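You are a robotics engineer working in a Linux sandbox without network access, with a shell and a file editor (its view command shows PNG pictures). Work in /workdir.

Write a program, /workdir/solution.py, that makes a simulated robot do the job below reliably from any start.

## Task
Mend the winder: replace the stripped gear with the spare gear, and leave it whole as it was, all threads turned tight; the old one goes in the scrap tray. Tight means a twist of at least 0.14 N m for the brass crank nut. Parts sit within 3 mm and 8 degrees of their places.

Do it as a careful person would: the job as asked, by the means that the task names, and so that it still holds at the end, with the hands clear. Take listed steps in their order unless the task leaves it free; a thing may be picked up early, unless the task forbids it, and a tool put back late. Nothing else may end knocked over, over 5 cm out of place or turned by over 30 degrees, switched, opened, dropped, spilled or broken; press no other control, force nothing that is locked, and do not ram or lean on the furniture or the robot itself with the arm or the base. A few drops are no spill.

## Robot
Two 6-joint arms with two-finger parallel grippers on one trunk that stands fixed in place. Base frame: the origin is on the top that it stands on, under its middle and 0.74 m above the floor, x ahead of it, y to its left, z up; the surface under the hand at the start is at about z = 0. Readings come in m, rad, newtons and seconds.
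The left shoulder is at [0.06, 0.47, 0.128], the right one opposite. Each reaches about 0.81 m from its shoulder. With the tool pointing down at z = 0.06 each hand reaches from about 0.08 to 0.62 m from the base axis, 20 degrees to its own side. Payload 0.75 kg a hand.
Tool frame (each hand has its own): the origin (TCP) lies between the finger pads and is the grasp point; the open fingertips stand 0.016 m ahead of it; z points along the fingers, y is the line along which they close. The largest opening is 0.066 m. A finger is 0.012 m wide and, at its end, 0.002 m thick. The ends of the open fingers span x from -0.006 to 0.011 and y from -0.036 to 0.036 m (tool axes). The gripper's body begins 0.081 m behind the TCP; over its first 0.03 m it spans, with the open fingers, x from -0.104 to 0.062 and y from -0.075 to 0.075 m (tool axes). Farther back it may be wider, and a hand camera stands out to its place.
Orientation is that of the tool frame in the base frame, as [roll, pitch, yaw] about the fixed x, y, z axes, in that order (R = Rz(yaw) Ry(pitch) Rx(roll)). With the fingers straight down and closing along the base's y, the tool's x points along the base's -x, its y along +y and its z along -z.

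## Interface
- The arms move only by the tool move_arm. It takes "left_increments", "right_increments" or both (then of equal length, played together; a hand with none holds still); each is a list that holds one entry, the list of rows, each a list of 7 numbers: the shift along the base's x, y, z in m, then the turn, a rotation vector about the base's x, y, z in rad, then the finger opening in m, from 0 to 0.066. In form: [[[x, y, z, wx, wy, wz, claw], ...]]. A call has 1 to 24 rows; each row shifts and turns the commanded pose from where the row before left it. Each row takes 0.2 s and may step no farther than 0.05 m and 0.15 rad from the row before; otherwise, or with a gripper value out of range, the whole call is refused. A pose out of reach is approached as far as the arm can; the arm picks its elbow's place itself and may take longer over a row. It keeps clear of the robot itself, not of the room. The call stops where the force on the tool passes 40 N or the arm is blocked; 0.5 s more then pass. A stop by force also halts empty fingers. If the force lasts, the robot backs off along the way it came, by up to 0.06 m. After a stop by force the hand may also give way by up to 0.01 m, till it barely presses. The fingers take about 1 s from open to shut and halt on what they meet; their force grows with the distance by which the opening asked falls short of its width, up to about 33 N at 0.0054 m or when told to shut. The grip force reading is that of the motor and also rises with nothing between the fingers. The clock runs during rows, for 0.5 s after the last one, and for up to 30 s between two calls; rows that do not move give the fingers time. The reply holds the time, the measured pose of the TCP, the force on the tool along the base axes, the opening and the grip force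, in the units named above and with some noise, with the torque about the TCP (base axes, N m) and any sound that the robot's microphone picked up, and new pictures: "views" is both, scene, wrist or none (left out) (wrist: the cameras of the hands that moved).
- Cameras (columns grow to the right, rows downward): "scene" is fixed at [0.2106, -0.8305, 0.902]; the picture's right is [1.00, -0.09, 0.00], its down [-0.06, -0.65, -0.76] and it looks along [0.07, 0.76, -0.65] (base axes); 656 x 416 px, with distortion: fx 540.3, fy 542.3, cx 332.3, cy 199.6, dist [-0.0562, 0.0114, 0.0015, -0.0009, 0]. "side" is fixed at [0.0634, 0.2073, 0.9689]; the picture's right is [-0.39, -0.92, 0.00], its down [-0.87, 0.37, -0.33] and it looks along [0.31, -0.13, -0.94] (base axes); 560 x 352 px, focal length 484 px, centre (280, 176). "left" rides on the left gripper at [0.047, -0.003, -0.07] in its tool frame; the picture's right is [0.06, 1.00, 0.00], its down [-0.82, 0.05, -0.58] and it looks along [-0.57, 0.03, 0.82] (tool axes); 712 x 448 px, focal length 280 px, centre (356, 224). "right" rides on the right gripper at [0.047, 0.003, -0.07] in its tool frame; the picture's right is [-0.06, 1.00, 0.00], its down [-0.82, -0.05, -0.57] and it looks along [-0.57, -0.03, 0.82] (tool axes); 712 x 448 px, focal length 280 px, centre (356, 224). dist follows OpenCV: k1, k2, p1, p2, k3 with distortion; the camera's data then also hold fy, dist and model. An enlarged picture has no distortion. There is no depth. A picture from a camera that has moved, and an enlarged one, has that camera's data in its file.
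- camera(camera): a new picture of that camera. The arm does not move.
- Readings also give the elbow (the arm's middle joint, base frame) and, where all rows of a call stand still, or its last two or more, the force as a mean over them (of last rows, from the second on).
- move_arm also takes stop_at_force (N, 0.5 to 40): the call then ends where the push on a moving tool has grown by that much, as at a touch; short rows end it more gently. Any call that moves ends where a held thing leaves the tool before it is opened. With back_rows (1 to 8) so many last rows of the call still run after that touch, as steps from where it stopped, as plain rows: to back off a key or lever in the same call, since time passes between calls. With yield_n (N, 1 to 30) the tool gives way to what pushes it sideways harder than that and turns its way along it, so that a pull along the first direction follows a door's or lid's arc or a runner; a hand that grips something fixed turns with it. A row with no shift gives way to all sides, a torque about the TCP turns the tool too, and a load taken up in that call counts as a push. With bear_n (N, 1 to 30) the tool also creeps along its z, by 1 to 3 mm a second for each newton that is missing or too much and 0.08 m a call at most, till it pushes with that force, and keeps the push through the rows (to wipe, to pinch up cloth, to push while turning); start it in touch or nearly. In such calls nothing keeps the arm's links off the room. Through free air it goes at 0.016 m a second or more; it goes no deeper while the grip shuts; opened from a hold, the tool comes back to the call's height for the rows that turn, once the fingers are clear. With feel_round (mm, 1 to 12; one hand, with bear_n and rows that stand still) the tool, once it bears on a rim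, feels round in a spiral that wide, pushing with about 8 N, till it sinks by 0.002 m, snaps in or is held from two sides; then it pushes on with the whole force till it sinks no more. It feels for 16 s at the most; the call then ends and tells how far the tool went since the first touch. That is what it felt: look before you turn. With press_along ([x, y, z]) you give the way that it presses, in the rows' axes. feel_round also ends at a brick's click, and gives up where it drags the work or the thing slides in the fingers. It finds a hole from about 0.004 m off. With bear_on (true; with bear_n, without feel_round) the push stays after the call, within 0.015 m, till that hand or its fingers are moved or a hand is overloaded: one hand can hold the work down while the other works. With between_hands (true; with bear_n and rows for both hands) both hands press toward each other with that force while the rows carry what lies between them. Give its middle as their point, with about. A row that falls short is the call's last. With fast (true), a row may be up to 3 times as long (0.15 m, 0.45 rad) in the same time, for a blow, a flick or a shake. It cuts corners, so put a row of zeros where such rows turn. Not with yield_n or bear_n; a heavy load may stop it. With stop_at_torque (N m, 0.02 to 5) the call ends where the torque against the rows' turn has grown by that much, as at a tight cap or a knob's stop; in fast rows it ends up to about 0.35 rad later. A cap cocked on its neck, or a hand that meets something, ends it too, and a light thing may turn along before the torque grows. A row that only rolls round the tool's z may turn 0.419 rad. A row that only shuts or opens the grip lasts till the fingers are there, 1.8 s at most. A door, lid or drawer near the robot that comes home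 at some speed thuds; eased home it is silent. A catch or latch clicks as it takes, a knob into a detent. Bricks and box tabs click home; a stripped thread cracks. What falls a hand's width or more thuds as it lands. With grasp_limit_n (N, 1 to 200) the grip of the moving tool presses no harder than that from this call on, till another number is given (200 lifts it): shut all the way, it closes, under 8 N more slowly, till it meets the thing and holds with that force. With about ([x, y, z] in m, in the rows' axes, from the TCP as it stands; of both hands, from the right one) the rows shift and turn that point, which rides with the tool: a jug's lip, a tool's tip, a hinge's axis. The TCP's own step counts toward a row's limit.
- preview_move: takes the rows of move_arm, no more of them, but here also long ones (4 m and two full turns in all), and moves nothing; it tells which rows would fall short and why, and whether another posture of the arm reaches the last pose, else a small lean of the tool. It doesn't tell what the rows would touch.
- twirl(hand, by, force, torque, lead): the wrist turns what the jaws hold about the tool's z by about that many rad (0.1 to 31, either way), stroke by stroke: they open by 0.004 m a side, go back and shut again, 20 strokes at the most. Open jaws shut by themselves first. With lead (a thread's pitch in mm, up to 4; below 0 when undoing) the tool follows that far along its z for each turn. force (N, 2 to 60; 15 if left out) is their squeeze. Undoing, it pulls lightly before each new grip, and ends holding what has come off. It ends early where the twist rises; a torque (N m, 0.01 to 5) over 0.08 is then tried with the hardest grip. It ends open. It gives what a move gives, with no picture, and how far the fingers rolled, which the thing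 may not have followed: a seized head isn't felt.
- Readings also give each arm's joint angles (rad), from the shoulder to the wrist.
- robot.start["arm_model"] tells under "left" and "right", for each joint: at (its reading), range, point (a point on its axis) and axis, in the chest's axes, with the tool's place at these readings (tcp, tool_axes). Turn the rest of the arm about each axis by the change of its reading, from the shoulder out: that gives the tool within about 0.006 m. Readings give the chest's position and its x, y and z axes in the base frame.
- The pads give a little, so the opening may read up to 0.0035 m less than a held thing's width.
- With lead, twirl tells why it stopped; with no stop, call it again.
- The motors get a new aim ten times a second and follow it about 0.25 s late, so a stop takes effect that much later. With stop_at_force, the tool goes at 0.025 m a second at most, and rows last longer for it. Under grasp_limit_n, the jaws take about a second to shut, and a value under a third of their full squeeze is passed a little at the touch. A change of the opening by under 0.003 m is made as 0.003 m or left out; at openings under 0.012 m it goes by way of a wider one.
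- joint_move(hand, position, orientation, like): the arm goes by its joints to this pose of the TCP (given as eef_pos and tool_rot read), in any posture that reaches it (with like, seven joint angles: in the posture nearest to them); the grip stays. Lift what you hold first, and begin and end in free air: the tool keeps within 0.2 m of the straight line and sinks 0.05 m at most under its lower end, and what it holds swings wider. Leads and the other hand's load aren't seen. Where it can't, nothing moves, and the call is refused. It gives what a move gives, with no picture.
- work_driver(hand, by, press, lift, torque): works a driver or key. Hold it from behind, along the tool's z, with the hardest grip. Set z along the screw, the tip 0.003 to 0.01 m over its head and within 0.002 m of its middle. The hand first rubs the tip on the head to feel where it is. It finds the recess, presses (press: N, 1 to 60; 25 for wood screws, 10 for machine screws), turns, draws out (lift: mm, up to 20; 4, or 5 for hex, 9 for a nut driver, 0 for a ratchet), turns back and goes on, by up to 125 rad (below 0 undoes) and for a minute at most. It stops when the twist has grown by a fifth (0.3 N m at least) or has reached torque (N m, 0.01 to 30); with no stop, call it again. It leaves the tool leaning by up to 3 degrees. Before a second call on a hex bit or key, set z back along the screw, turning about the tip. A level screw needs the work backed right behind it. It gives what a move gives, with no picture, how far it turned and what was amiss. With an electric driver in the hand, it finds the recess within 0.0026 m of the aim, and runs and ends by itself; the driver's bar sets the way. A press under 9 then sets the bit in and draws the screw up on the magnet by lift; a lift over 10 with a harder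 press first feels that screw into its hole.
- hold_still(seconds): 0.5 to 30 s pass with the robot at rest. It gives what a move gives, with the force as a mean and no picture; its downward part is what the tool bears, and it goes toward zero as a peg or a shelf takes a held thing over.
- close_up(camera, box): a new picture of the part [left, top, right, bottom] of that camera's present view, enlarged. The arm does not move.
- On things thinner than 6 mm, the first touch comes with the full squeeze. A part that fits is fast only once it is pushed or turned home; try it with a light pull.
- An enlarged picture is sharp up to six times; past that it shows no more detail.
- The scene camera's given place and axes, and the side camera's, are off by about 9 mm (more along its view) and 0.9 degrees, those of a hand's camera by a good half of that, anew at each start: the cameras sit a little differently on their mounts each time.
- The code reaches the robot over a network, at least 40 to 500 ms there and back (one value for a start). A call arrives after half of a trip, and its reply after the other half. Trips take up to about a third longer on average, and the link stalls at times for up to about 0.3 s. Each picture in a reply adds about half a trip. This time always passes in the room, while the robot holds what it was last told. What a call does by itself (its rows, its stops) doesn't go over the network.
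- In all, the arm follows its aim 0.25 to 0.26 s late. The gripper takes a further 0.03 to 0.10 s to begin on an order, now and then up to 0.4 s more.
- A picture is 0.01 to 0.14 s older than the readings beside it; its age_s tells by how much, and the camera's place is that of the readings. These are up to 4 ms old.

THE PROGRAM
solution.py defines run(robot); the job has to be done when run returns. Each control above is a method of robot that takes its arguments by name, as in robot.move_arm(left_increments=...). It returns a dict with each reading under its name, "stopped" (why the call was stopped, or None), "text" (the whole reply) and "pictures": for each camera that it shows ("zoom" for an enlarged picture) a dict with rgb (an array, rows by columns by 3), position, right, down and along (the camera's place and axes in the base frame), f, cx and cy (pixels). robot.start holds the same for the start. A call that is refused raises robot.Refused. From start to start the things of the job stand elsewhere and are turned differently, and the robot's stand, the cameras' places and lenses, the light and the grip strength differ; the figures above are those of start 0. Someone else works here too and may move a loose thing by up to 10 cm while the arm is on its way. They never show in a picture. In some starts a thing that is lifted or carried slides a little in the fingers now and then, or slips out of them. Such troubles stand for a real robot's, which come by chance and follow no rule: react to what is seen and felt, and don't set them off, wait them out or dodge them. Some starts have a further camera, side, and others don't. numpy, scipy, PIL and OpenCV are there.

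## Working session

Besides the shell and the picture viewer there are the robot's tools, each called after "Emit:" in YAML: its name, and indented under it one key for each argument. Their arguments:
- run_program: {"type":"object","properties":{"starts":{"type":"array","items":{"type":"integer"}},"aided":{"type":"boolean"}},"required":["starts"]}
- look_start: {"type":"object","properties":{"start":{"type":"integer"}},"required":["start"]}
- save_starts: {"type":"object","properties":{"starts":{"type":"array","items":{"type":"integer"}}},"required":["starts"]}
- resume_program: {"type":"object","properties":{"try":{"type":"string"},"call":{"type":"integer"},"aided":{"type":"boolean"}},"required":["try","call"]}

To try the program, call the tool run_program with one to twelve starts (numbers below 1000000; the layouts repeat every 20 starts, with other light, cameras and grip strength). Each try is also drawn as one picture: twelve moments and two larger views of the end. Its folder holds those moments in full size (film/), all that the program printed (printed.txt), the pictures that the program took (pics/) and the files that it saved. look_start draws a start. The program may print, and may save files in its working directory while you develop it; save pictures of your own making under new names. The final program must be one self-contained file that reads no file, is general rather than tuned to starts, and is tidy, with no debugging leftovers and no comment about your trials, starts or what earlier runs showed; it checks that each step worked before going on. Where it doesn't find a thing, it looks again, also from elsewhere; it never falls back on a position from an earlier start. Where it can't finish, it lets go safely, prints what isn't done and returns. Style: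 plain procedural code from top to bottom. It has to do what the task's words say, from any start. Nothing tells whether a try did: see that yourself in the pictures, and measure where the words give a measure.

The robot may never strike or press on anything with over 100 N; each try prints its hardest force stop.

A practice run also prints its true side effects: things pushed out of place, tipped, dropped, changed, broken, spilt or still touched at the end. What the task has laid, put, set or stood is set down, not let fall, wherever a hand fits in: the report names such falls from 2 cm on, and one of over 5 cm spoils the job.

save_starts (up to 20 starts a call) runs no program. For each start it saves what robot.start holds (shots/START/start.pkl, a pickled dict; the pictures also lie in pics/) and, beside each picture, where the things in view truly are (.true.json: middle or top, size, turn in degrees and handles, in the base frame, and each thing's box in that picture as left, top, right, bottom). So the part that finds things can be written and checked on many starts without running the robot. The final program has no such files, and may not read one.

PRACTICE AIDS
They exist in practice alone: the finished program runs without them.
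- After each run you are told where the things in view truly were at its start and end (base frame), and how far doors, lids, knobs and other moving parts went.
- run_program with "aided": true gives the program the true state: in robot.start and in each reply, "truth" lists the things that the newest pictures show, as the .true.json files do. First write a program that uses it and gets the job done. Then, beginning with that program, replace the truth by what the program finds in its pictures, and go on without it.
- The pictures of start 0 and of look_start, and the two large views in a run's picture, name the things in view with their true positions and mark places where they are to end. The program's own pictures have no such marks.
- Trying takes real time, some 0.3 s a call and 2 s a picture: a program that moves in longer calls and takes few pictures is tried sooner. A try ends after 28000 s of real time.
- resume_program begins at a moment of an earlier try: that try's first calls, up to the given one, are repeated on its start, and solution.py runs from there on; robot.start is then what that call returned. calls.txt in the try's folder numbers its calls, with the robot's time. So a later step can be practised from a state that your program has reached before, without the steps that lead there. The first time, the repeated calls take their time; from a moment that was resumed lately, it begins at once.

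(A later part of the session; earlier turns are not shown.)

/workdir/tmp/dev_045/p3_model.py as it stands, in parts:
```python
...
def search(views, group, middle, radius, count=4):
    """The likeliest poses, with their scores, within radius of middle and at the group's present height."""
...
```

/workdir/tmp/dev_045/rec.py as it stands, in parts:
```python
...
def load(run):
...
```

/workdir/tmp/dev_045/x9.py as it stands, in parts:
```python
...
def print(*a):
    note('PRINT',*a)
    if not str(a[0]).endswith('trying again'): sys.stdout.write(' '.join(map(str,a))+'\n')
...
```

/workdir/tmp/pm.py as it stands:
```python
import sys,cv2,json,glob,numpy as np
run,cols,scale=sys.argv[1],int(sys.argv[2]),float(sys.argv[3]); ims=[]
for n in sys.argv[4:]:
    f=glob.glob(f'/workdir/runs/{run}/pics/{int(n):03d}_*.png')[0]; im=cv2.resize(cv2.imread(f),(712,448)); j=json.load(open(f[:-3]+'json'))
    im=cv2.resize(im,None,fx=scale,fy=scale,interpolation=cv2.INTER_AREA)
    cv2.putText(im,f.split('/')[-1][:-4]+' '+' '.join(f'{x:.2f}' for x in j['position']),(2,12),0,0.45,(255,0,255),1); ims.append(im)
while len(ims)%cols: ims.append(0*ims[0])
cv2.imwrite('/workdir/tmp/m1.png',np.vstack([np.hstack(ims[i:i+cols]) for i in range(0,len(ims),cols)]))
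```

View /workdir/runs/047_start89/film.png

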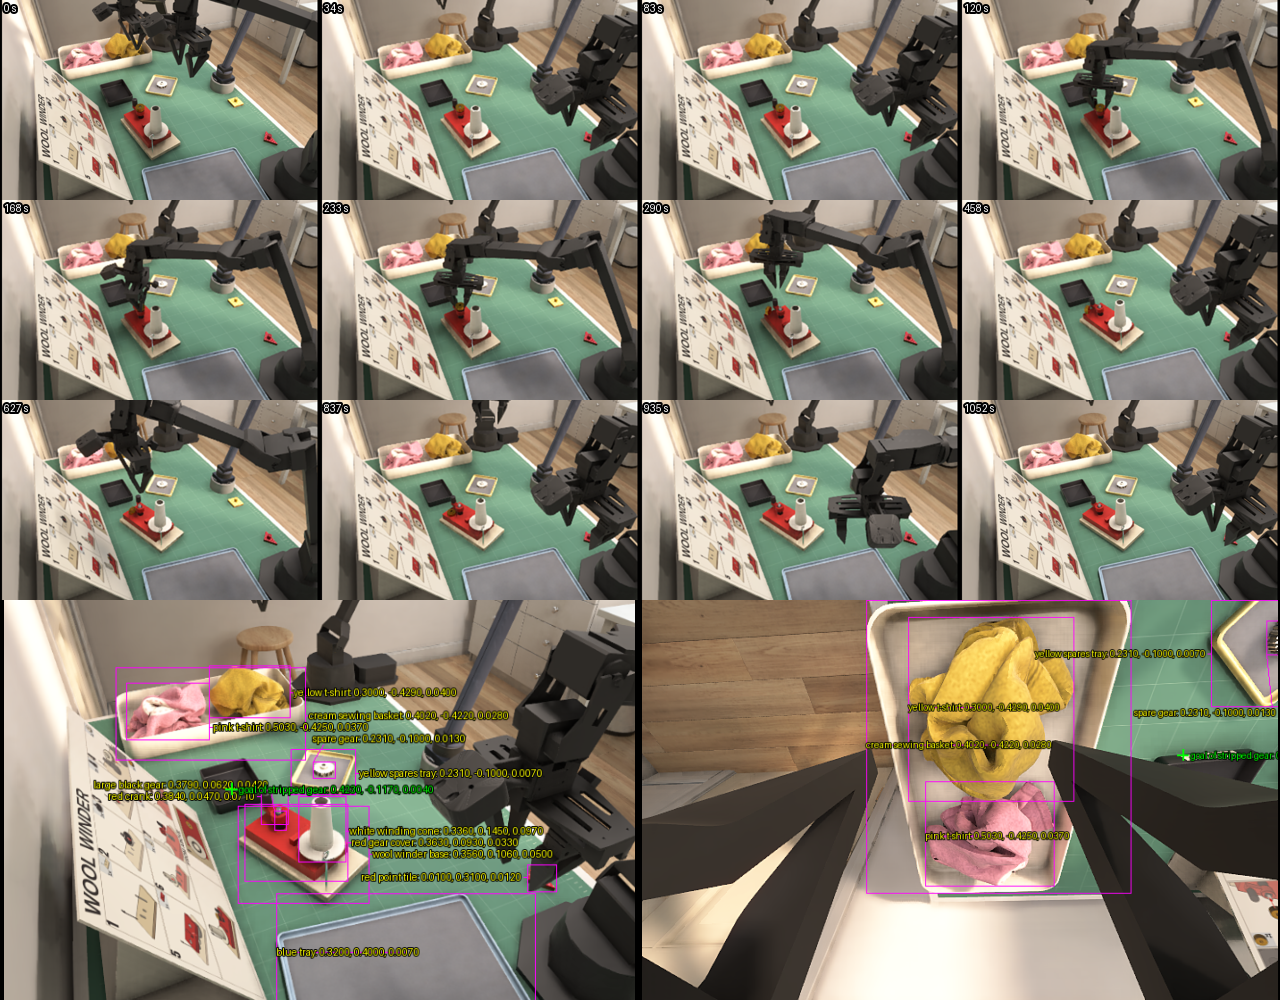

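```bash
cd /workdir; ls runs/047_start89/pics | grep zoom.png | awk -F_ '$1>180{printf "%s ",$1}'; python3 tmp/pm.py 047_start89 4 0.45 199 202 209 216 233 270 281 298 354 370 424 432 440 465 471 497
```

```text
183 199 202 205 210 217 230 233 236 271 282 293 299 314 317 321 355 364 371 383 386 390 425 433 441 462 465 468 472 484 498 506 
```

View /workdir/tmp/m1.png

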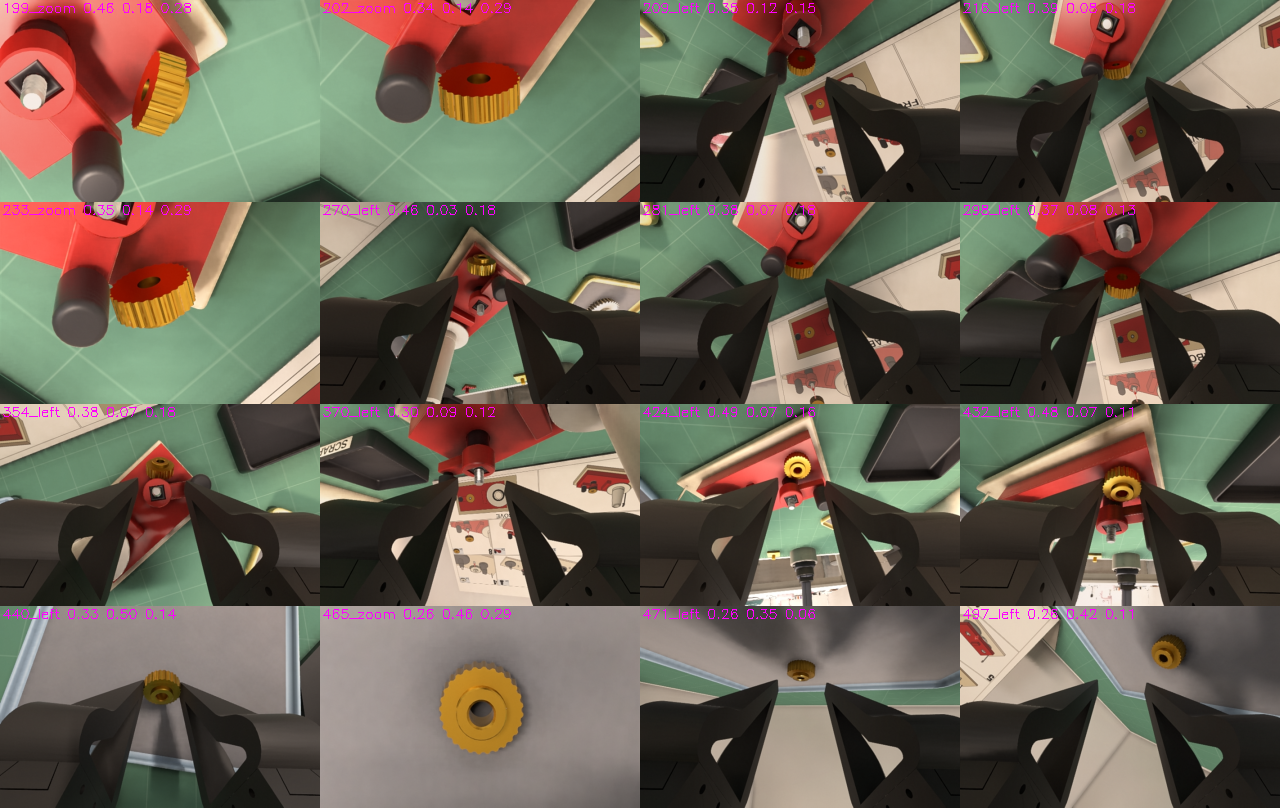

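```bash
cd /workdir/dev; cat > an58.py <<'EOF'
import glob,re,numpy as np,json
from scipy.spatial.transform import Rotation as R
rows=[]
for f in sorted(glob.glob('/workdir/runs/0[34]*/out.txt')):
    L=open(f).read().split('\n')
    for i,l in enumerate(L):
        m=re.search(r' grasp (\w+) ([a-z ]+) \S+ \[.*?\] \[(.*?)\|(.*?)\]',l)
        if m:
            p=np.array(m[3].split(),float); M=R.from_euler('xyz',np.array(m[4].split(),float),degrees=True).as_matrix()
            lean=np.degrees(np.arccos(-M[2,2]))
            if lean>20:
                nxt=next((x for x in L[i+1:] if 'MISHAP' in x or ' width ' in x),'')
                rows.append((p[2]+M[2]@[47,0,-86],lean,M[2,0],p[2],m[2],f.split('/')[-2],'STOP' if 'force' in nxt else 'way' if 'in the way' in nxt else 'ok' if 'width' in nxt else 'other'))
for r in sorted(rows)[:22]: print('cam z %.0f lean %.0f xz %.2f grip z %.0f'%r[:4],*r[4:])
for n in (471,483,497,505):
    j=json.load(open(f'/workdir/runs/047_start89/pics/{n}_left.json')); a,d=np.array(j['along']),np.array(j['down']); z=0.82*a-0.58*d; x=-0.57*a-0.82*d
    print(n,np.round(j['position'],3),'tool z',z.round(2),'x',x.round(2),'cam z at grasp',round(j['position'][2]+0.045*z[2],3))
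EOF
python3 an58.py; cd ..; python3 - <<'EOF'
import glob,json,numpy as np
for run,lo in (('047_start97',380),('047_start100',230)):
    out=[]
    for f in sorted(glob.glob(f'/workdir/runs/{run}/pics/*.json'),key=lambda f:int(f.split('/')[-1].split('_')[0])):
        n=int(f.split('/')[-1].split('_')[0]); j=json.load(open(f))
        if n>lo and 'zoom' not in f and j['position'][2]<0.26: out.append(f"{n}{f.split('_')[-1][0]}:{np.round(np.array(j['position'])*1e2).astype(int).tolist()}".replace(' ',''))
    print(run,' '.join(out))
EOF
```

```text
cam z -78 lean 174 xz -0.04 grip z 10 cover 032_start22 other
cam z -76 lean 178 xz -0.03 grip z 12 cover 032_start24 other
cam z -39 lean 154 xz 0.00 grip z 38 cover 032_start30 other
cam z 30 lean 48 xz -0.75 grip z 8 nut 032_start36 ok
cam z 30 lean 48 xz -0.75 grip z 8 nut 038_start21 STOP
cam z 32 lean 47 xz -0.73 grip z 8 nut 038_start35 ok
cam z 33 lean 47 xz -0.73 grip z 8 nut 039_start24 ok
cam z 34 lean 46 xz -0.72 grip z 8 crank 032_start36 ok
cam z 35 lean 45 xz -0.70 grip z 8 nut 038_start35 STOP
cam z 37 lean 44 xz -0.70 grip z 8 nut 038_start35 way
cam z 40 lean 46 xz -0.72 grip z 14 nut 032_start36 ok
cam z 41 lean 46 xz -0.72 grip z 14 nut 038_start35 ok
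cam z 47 lean 45 xz -0.71 grip z 20 nut 032_start34 ok
cam z 47 lean 41 xz -0.66 grip z 14 nut 039_start24 ok
cam z 48 lean 45 xz -0.71 grip z 20 cone 032_start22 ok
cam z 55 lean 46 xz -0.72 grip z 29 cover 034_start24 ok
cam z 58 lean 48 xz -0.74 grip z 35 cover 034_start24 ok
cam z 64 lean 48 xz -0.73 grip z 42 cover 033_start22 ok
cam z 65 lean 48 xz -0.73 grip z 42 cover 033_start22 ok
cam z 65 lean 29 xz -0.49 grip z 13 nut 032_start34 ok
cam z 74 lean 46 xz -0.72 grip z 47 cover 034_start24 ok
cam z 74 lean 46 xz -0.72 grip z 47 cover 033_start22 ok
471 [0.263 0.355 0.061] tool z [ 0.34  0.67 -0.67] x [-0.26 -0.61 -0.75] cam z at grasp 0.031
483 [0.361 0.344 0.063] tool z [-0.25  0.7  -0.68] x [ 0.24 -0.62 -0.74] cam z at grasp 0.032
497 [0.256 0.42  0.106] tool z [ 0.78  0.03 -0.63] x [-0.32 -0.83 -0.46] cam z at grasp 0.077
505 [0.226 0.512 0.082] tool z [ 0.48 -0.63 -0.61] x [-0.79 -0.62  0.  ] cam z at grasp 0.054
047_start97 384l:[20,13,15] 389l:[30,38,16] 395l:[30,38,12] 402l:[29,-1,21] 405l:[26,10,18] 424l:[26,9,12] 427l:[26,9,17] 430l:[19,16,19] 434l:[31,18,19] 457l:[19,16,19] 461l:[32,9,20] 470l:[32,9,15] 476l:[22,17,23] 488l:[22,17,23] 500l:[22,16,20] 504l:[22,16,25] 508l:[21,7,19] 513l:[14,29,13] 522l:[14,29,9] 528l:[22,8,18] 537l:[22,8,14] 541l:[22,8,18] 546l:[25,39,14] 556l:[25,39,9] 562l:[22,8,19] 571l:[22,8,17] 575l:[22,8,21] 578l:[19,6,21] 598l:[19,6,17] 619l:[19,6,17] 641l:[19,6,16] 659l:[19,6,16] 676l:[19,5,16]
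047_start100 237l:[34,20,20] 241l:[34,20,24] 245l:[18,11,17] 254l:[40,13,17] 260l:[40,13,12] 266l:[32,46,14] 275l:[34,16,15] 282l:[33,16,10] 288l:[11,-4,11] 300r:[8,-12,13] 310r:[8,-12,9] 315r:[39,-15,16] 318r:[40,-15,11] 326r:[40,-15,13] 329r:[22,-17,14] 335r:[22,-17,9] 342r:[8,-11,11] 354l:[11,-2,13] 359l:[11,-2,9] 365l:[34,16,14] 375l:[34,16,10] 379l:[33,16,15] 385l:[33,37,16] 395l:[33,37,11] 432r:[45,-1,18] 438r:[45,-1,14] 443r:[14,-10,13] 454l:[7,-5,15] 478r:[10,-19,15] 485r:[10,-19,11] 490r:[14,-10,13] 501l:[7,-5,15] 510l:[7,-5,11] 515l:[36,-1,21] 519l:[32,9,18] 536l:[32,9,12] 539l:[32,9,17] 542l:[32,18,19] 546l:[18,11,19] 553l:[18,11,15] 559l:[35,19,24] 568l:[35,20,20] 572l:[34,19,25] 576l:[35,9,18] 581l:[25,29,13] 587l:[25,29,9] 594l:[36,11,17] 607l:[36,10,14] 611l:[36,10,19] 617l:[28,47,14] 626l:[28,47,9] 634l:[36,10,19] 646l:[36,10,18] 650l:[36,9,22] 672l:[44,19,10] 678l:[44,17,6] 684l:[32,37,14] 716l:[44,45,7] 731l:[41,44,4] 738l:[37,51,13] 795l:[38,37,8] 804l:[38,40,5] 810l:[29,39,12] 820l:[24,42,14] 827l:[24,42,10] 833l:[36,10,19] 839l:[36,10,17] 843l:[36,10,21] 846l:[33,8,21] 866l:[33,8,17] 891l:[33,8,17] 909l:[33,8,16] 929l:[33,8,16] 945l:[33,8,16]/workdir/dev/an58.py:10: RuntimeWarning: invalid value encountered in arccos
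  lean=np.degrees(np.arccos(-M[2,2]))
```

```bash
cd /workdir; cmp solution.py tmp/final_047.py && echo same; wc -l solution.py; ls; ls -d */ | head -80; cat tmp/pm.py
```

```text
same
1888 solution.py
dev
pics
runs
shots
solution.py
start0
tmp
dev/
pics/
runs/
shots/
start0/
tmp/
import sys,cv2,json,glob,numpy as np
run,cols,scale=sys.argv[1],int(sys.argv[2]),float(sys.argv[3]); ims=[]
for n in sys.argv[4:]:
    f=glob.glob(f'/workdir/runs/{run}/pics/{int(n):03d}_*.png')[0]; im=cv2.resize(cv2.imread(f),(712,448)); j=json.load(open(f[:-3]+'json'))
    im=cv2.resize(im,None,fx=scale,fy=scale,interpolation=cv2.INTER_AREA)
    cv2.putText(im,f.split('/')[-1][:-4]+' '+' '.join(f'{x:.2f}' for x in j['position']),(2,12),0,0.45,(255,0,255),1); ims.append(im)
while len(ims)%cols: ims.append(0*ims[0])
cv2.imwrite('/workdir/tmp/m1.png',np.vstack([np.hstack(ims[i:i+cols]) for i in range(0,len(ims),cols)]))
```

```bash
cd /workdir; ls runs | tail -14; ls runs/047_start97 runs/047_start97/film; cat runs/047_start97/printed.txt; ls runs/047_start97/pics/*.png | awk -F/ '{print $NF}' | tr '\n' ' '
```

```text
046_start87
046_start88
047_start100
047_start89
047_start90
047_start91
047_start92
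047_start93
047_start94
047_start95
047_start96
047_start97
047_start98
047_start99
runs/047_start97:
calls.txt
film
film.png
pics
printed.txt
solution.py

runs/047_start97/film:
00_0s.png
01_34s.png
02_101s.png
03_141s.png
04_196s.png
05_273s.png
06_341s.png
07_470s.png
08_648s.png
09_828s.png
10_969s.png
11_1120s.png
the cone is not where it was; trying again
The nut has withstood a twist of 0.29 N m.
The winder is mended, and the stripped gear is in the scrap tray.
000_left.png 000_right.png 000_scene.png 000_side.png 008_left.png 011_left.png 013_left.png 016_left.png 018_left.png 022_right.png 025_right.png 027_right.png 030_right.png 032_right.png 038_left.png 039_zoom.png 048_left.png 049_zoom.png 060_left.png 061_zoom.png 087_left.png 088_zoom.png 111_left.png 113_zoom.png 134_left.png 135_zoom.png 162_left.png 163_zoom.png 180_left.png 181_zoom.png 190_left.png 191_zoom.png 193_left.png 197_left.png 198_zoom.png 209_left.png 210_zoom.png 214_left.png 215_zoom.png 217_left.png 222_left.png 223_zoom.png 232_left.png 233_zoom.png 237_left.png 238_zoom.png 240_left.png 245_left.png 246_zoom.png 255_left.png 261_left.png 268_left.png 278_left.png 279_zoom.png 283_left.png 285_zoom.png 290_left.png 291_zoom.png 302_right.png 303_zoom.png 311_right.png 313_zoom.png 317_right.png 320_right.png 321_zoom.png 328_right.png 329_zoom.png 331_right.png 332_zoom.png 336_right.png 337_zoom.png 342_right.png 343_zoom.png 354_left.png 355_zoom.png 359_left.png 360_zoom.png 366_left.png 367_zoom.png 379_left.png 380_zoom.png 384_left.png 385_zoom.png 389_left.png 395_left.png 402_left.png 405_left.png 424_left.png 427_left.png 430_left.png 431_zoom.png 434_left.png 435_zoom.png 439_left.png 442_left.png 444_left.png 446_left.png 447_zoom.png 449_left.png 450_zoom.png 452_left.png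 453_zoom.png 457_left.png 458_zoom.png 461_left.png 462_zoom.png 470_left.png 471_zoom.png 476_left.png 477_zoom.png 488_left.png 489_zoom.png 500_left.png 501_zoom.png 504_left.png 505_zoom.png 508_left.png 509_zoom.png 513_left.png 514_zoom.png 522_left.png 523_zoom.png 528_left.png 529_zoom.png 537_left.png 538_zoom.png 541_left.png 542_zoom.png 546_left.png 547_zoom.png 556_left.png 557_zoom.png 562_left.png 563_zoom.png 571_left.png 572_zoom.png 575_left.png 576_zoom.png 578_left.png 579_zoom.png 598_left.png 599_zoom.png 619_left.png 620_zoom.png 641_left.png 642_zoom.png 659_left.png 660_zoom.png 676_left.png 677_zoom.png 
```

```bash
cd /workdir; cat dev/p7_job.py
```

```text
from p6_handle import *
#---8<---

# ---------------------------------------------------------------- the nut
# The crank's knob leaves the fingers a quarter of a turn, so the nut is turned in strokes. Where it turns hard,
# the strokes are short and the nut lies in the middle of the pads, so that it cannot roll out of them.

SWEEP = 0.81
SHORT = 0.45
THREAD = 0.0078
STROKE = 0.00125 * SWEEP / np.pi
TIGHT = 0.18


def nut_heading(shop, arm, way):
    """The hand's heading, in the nut's frame, at which a stroke begins; way is 1 to undo and -1 to tighten."""
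    nut = shop.nut
    nut.T = upright(*nut.T[:3, 3], yaw_of(shop.crank.T))
    poses = [nut.T @ grasp_of(nut, heading) for heading in (0.0, np.pi)]
    return np.pi * easiest(arm, room_around(shop, [nut]), poses, nut.opening, SWEEP) - way * SWEEP


def nut_height(shop):
    """How far the nut stands over the crank."""
    return shop.nut.T[2, 3] - shop.nut.seat[2, 3] + THREAD


def stroke(arm, nut, angle, **options):
    """Shut, turn, open and turn back; gives the twist at which the turn was stopped, or else 0."""
    start = arm.command
    send(arm, [start], [0.0])
    if abs(arm.opening - nut.width) > 0.003:
        raise Mishap('the fingers have missed the nut')
    reply = send(arm, [start @ upright(yaw=-angle)], **options)
    note('  stroke', round(angle, 2), reply[arm.name + '_moment'][2], round(arm.opening * 1e3, 1), round(arm.q[5], 3), bool(reply['stopped']))  #DEV
    send(arm, [start @ upright(yaw=yaw_of(inv(start) @ arm.command)), start], [nut.opening] * 2)
    return abs(reply[arm.name + '_moment'][2]) if reply['stopped'] else 0.0


def undo_nut(shop, arm):
    nut, heading = shop.nut, nut_heading(shop, arm, 1)
    approach(shop, arm, nut, grasp_of(nut, heading, PADS_MIDDLE))
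    sight_part(shop, arm, nut)
    first = nut_height(shop)
    for _ in range(14):
        if nut_height(shop) < first + 0.0007:
            settle(arm, nut.T @ grasp_of(nut, heading, PADS_MIDDLE))
            for _ in range(2):
                stroke(arm, nut, SHORT)
            sight_part(shop, arm, nut)
            settle(arm, nut.T @ grasp_of(nut, heading))
        needed = max(2, int((THREAD - nut_height(shop)) / STROKE) + 4)
        for _ in range(min(needed, 6)):
            stroke(arm, nut, 2 * SWEEP)
        sight_part(shop, arm, nut)
        note('nut height', round(nut_height(shop) * 1e3, 2))  #DEV
        settle(arm, nut.T @ grasp_of(nut, heading))
        if needed <= 6 and nut_height(shop) > THREAD - 0.0015:
            return
    raise Failed('the nut does not come undone')


def tighten_nut(shop, arm):
    nut, heading = shop.nut, nut_heading(shop, arm, -1)
    approach(shop, arm, nut, grasp_of(nut, heading))
    for _ in range(14):
        seated = any(stroke(arm, nut, -2 * SWEEP, stop_at_torque=0.1) for _ in range(5))
        sight_part(shop, arm, nut)
        note('nut height', round(nut_height(shop) * 1e3, 2))  #DEV
        if seated and nut_height(shop) < 0.0015:
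            settle(arm, nut.T @ grasp_of(nut, heading, PADS_MIDDLE))
            twists = [stroke(arm, nut, -SHORT, stop_at_torque=TIGHT) for _ in range(3)]
            if np.count_nonzero(twists) >= 2:
                print(f'The nut has withstood a twist of {max(twists):.2f} N m.')
                return
        settle(arm, nut.T @ grasp_of(nut, heading))
    raise Failed('the nut does not come tight')


# ---------------------------------------------------------------- the job

def make_shop(robot):
    shop, mat = make_things(), Record(phase=None)
    shop.arms = [make_arm(robot, name, mat) for name in ('left', 'right')]
    shop.items = [shop.base, shop.large, shop.pinion, shop.old, shop.spare, shop.cover, shop.cone, shop.crank, shop.nut]
    for item in shop.items[1:]:
        item.T = item.seat.copy()
    shop.nut.T, shop.spare.T = raised(shop.nut.seat, -THREAD), upright(z=TRAY_FLOOR)
    shop.reserved, shop.lost = {}, None
    shop.obstacles, shop.ground = np.zeros((2,) + BENCH.shape[:2])
    shop.views = calibrate_hands(shop.arms)
    return shop


def take_stock(shop):
    """Find the winder, the spare gear and the trays, and map the room on the bench."""
    for arm in sorted(shop.arms, key=lambda arm: -side_of(arm) * grip_pose(arm)[1, 3]):
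        withdraw(shop, arm)
    winder = [item for item in shop.items if item is not shop.spare]
    for turned, enough in ((0.0, SURE), (0.5, (SURE + SEEN) / 2), (-0.5, SEEN)):
        shop.views += survey(shop, turned)
        if min([find_fingers(arm, [view for view in shop.views if view.grip is arm.grip]) for arm in shop.arms]) < 0.6:
            raise Mishap('the fingers cannot be made out in the pictures')
        for group in (winder, [shop.scrap], [shop.spare], [shop.tray]):
            if group[0].place is None:
                share = find_shape(shop.views, group, standing(shop), (0.3, 0.0), 0.5)
                note('found', group[0].name, round(share, 2), mm(group[0].T))  #DEV
                for item in group if share > enough else []:
                    item.place = 'winder' if group is winder else 'bench'
        missing = [item.name for item in (shop.base, shop.scrap, shop.spare) if item.place is None]
        if not missing:
            return map_bench(shop, shop.views)
    raise Failed(f'the {missing[0]} cannot be found')


def plan_room(shop, arm):
    """Keep room free for passing the gears between the hands, and for the large parts."""
    if not all(reaches(arm, item.T[:3, 3]) for item in (shop.spare, shop.scrap)):
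        reserve(shop, arm, shop.spare, other_arm(shop, arm))
    reserve(shop, arm, shop.cover)
    reserve(shop, arm, shop.cone)


def measure_shank(shop, arm, gear):
    """Look from beside the gear's square shank how it is turned."""
    top = apply(gear.T, [0, 0, 0.05])
    heading = bearing(arm, gear.T)
    travel(shop, arm, fingers_down(top + apply(upright(yaw=heading), [0.01, 0, 0.035]), heading))
    view = look(arm)
    sight_winder(shop, arm, view, RESTING)
    views, was, fits = [view, enlarge(arm, view, top, 0.025)], gear.T.copy(), []
    for yaw in (0, -0.5, 0.5):
        gear.T = was @ upright(yaw=yaw)
        share = fit_shape(views, [gear], standing(shop, [gear]), np.array([0.001] * 2 + [1e-5] * 3 + [0.3]), 0.003)
        fits.append((share, yaw_of(gear.T) - yaw_of(was)))
    note('shank', gear.name, [(round(s, 2), round(np.degrees(y), 1)) for s, y in fits])  #DEV
    share, yaw = max(fits)
    gear.T = was @ upright(yaw=wrap(yaw, np.pi / 2)) if share > SURE else was


def remove_nut(shop, arm):
    if shop.nut.place == 'winder':
        undo_nut(shop, arm)
        pick_up(shop, arm, shop.nut, shop.nut.width)
    carry(shop, arm, shop.nut, park)


def scrap_gear(shop, arm):
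    carry(shop, arm if reaches(arm, shop.scrap.T[:3, 3]) else other_arm(shop, arm), shop.old, put_in_scrap)


def mount(shop, arm, item):
    if arm.held is None and item.place == 'bench' and (item is shop.cone or item is shop.crank):
        measure_shank(shop, arm, shop.pinion if item is shop.cone else shop.large)
    carry(shop, arm, item, fit_on)


def steps_of(shop):
    arm, covering = nearest_arm(shop.arms, shop.base.T[:3, 3]), (shop.crank, shop.cone, shop.cover)
    return ([('take the nut off', remove_nut, arm)]
            + [(f'take the {item.name} off', carry, arm, item, park) for item in covering]
            + [('put the stripped gear in the scrap tray', scrap_gear, arm)]
            + [(f'fit the {item.name}', mount, arm, item) for item in (shop.spare, *covering[::-1], shop.nut)]
            + [('tighten the nut', tighten_nut, arm)])


def clear_hand(shop, arm):
    back_off(shop, arm)
    if arm.held is not None:
        park(shop, arm, arm.held)
    withdraw(shop, arm)


def run(robot):
    shop, steps = make_shop(robot), [('mend the winder',)]
    try:
        persist(shop, take_stock)
        steps = steps_of(shop)
        plan_room(shop, nearest_arm(shop.arms, shop.base.T[:3, 3]))
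        while steps:
            checkpoint(shop, steps[0][0])  #DEV
            persist(shop, *steps[0][1:])
            steps.pop(0)
        print('The winder is mended, and the stripped gear is in the scrap tray.')
    except (Failed, robot.Refused) as trouble:
        print(f'Stopping, because {trouble}. Not done: {", ".join(step[0] for step in steps)}.')
        note('FAILED', trouble, traceback.format_exc()[-900:])  #DEV
    shop.lost = None
    for arm in shop.arms:
        try:
            persist(shop, clear_hand, arm)
        except (Failed, robot.Refused) as trouble:
            print(f'The {arm.name} hand is not clear, because {trouble}.')
```

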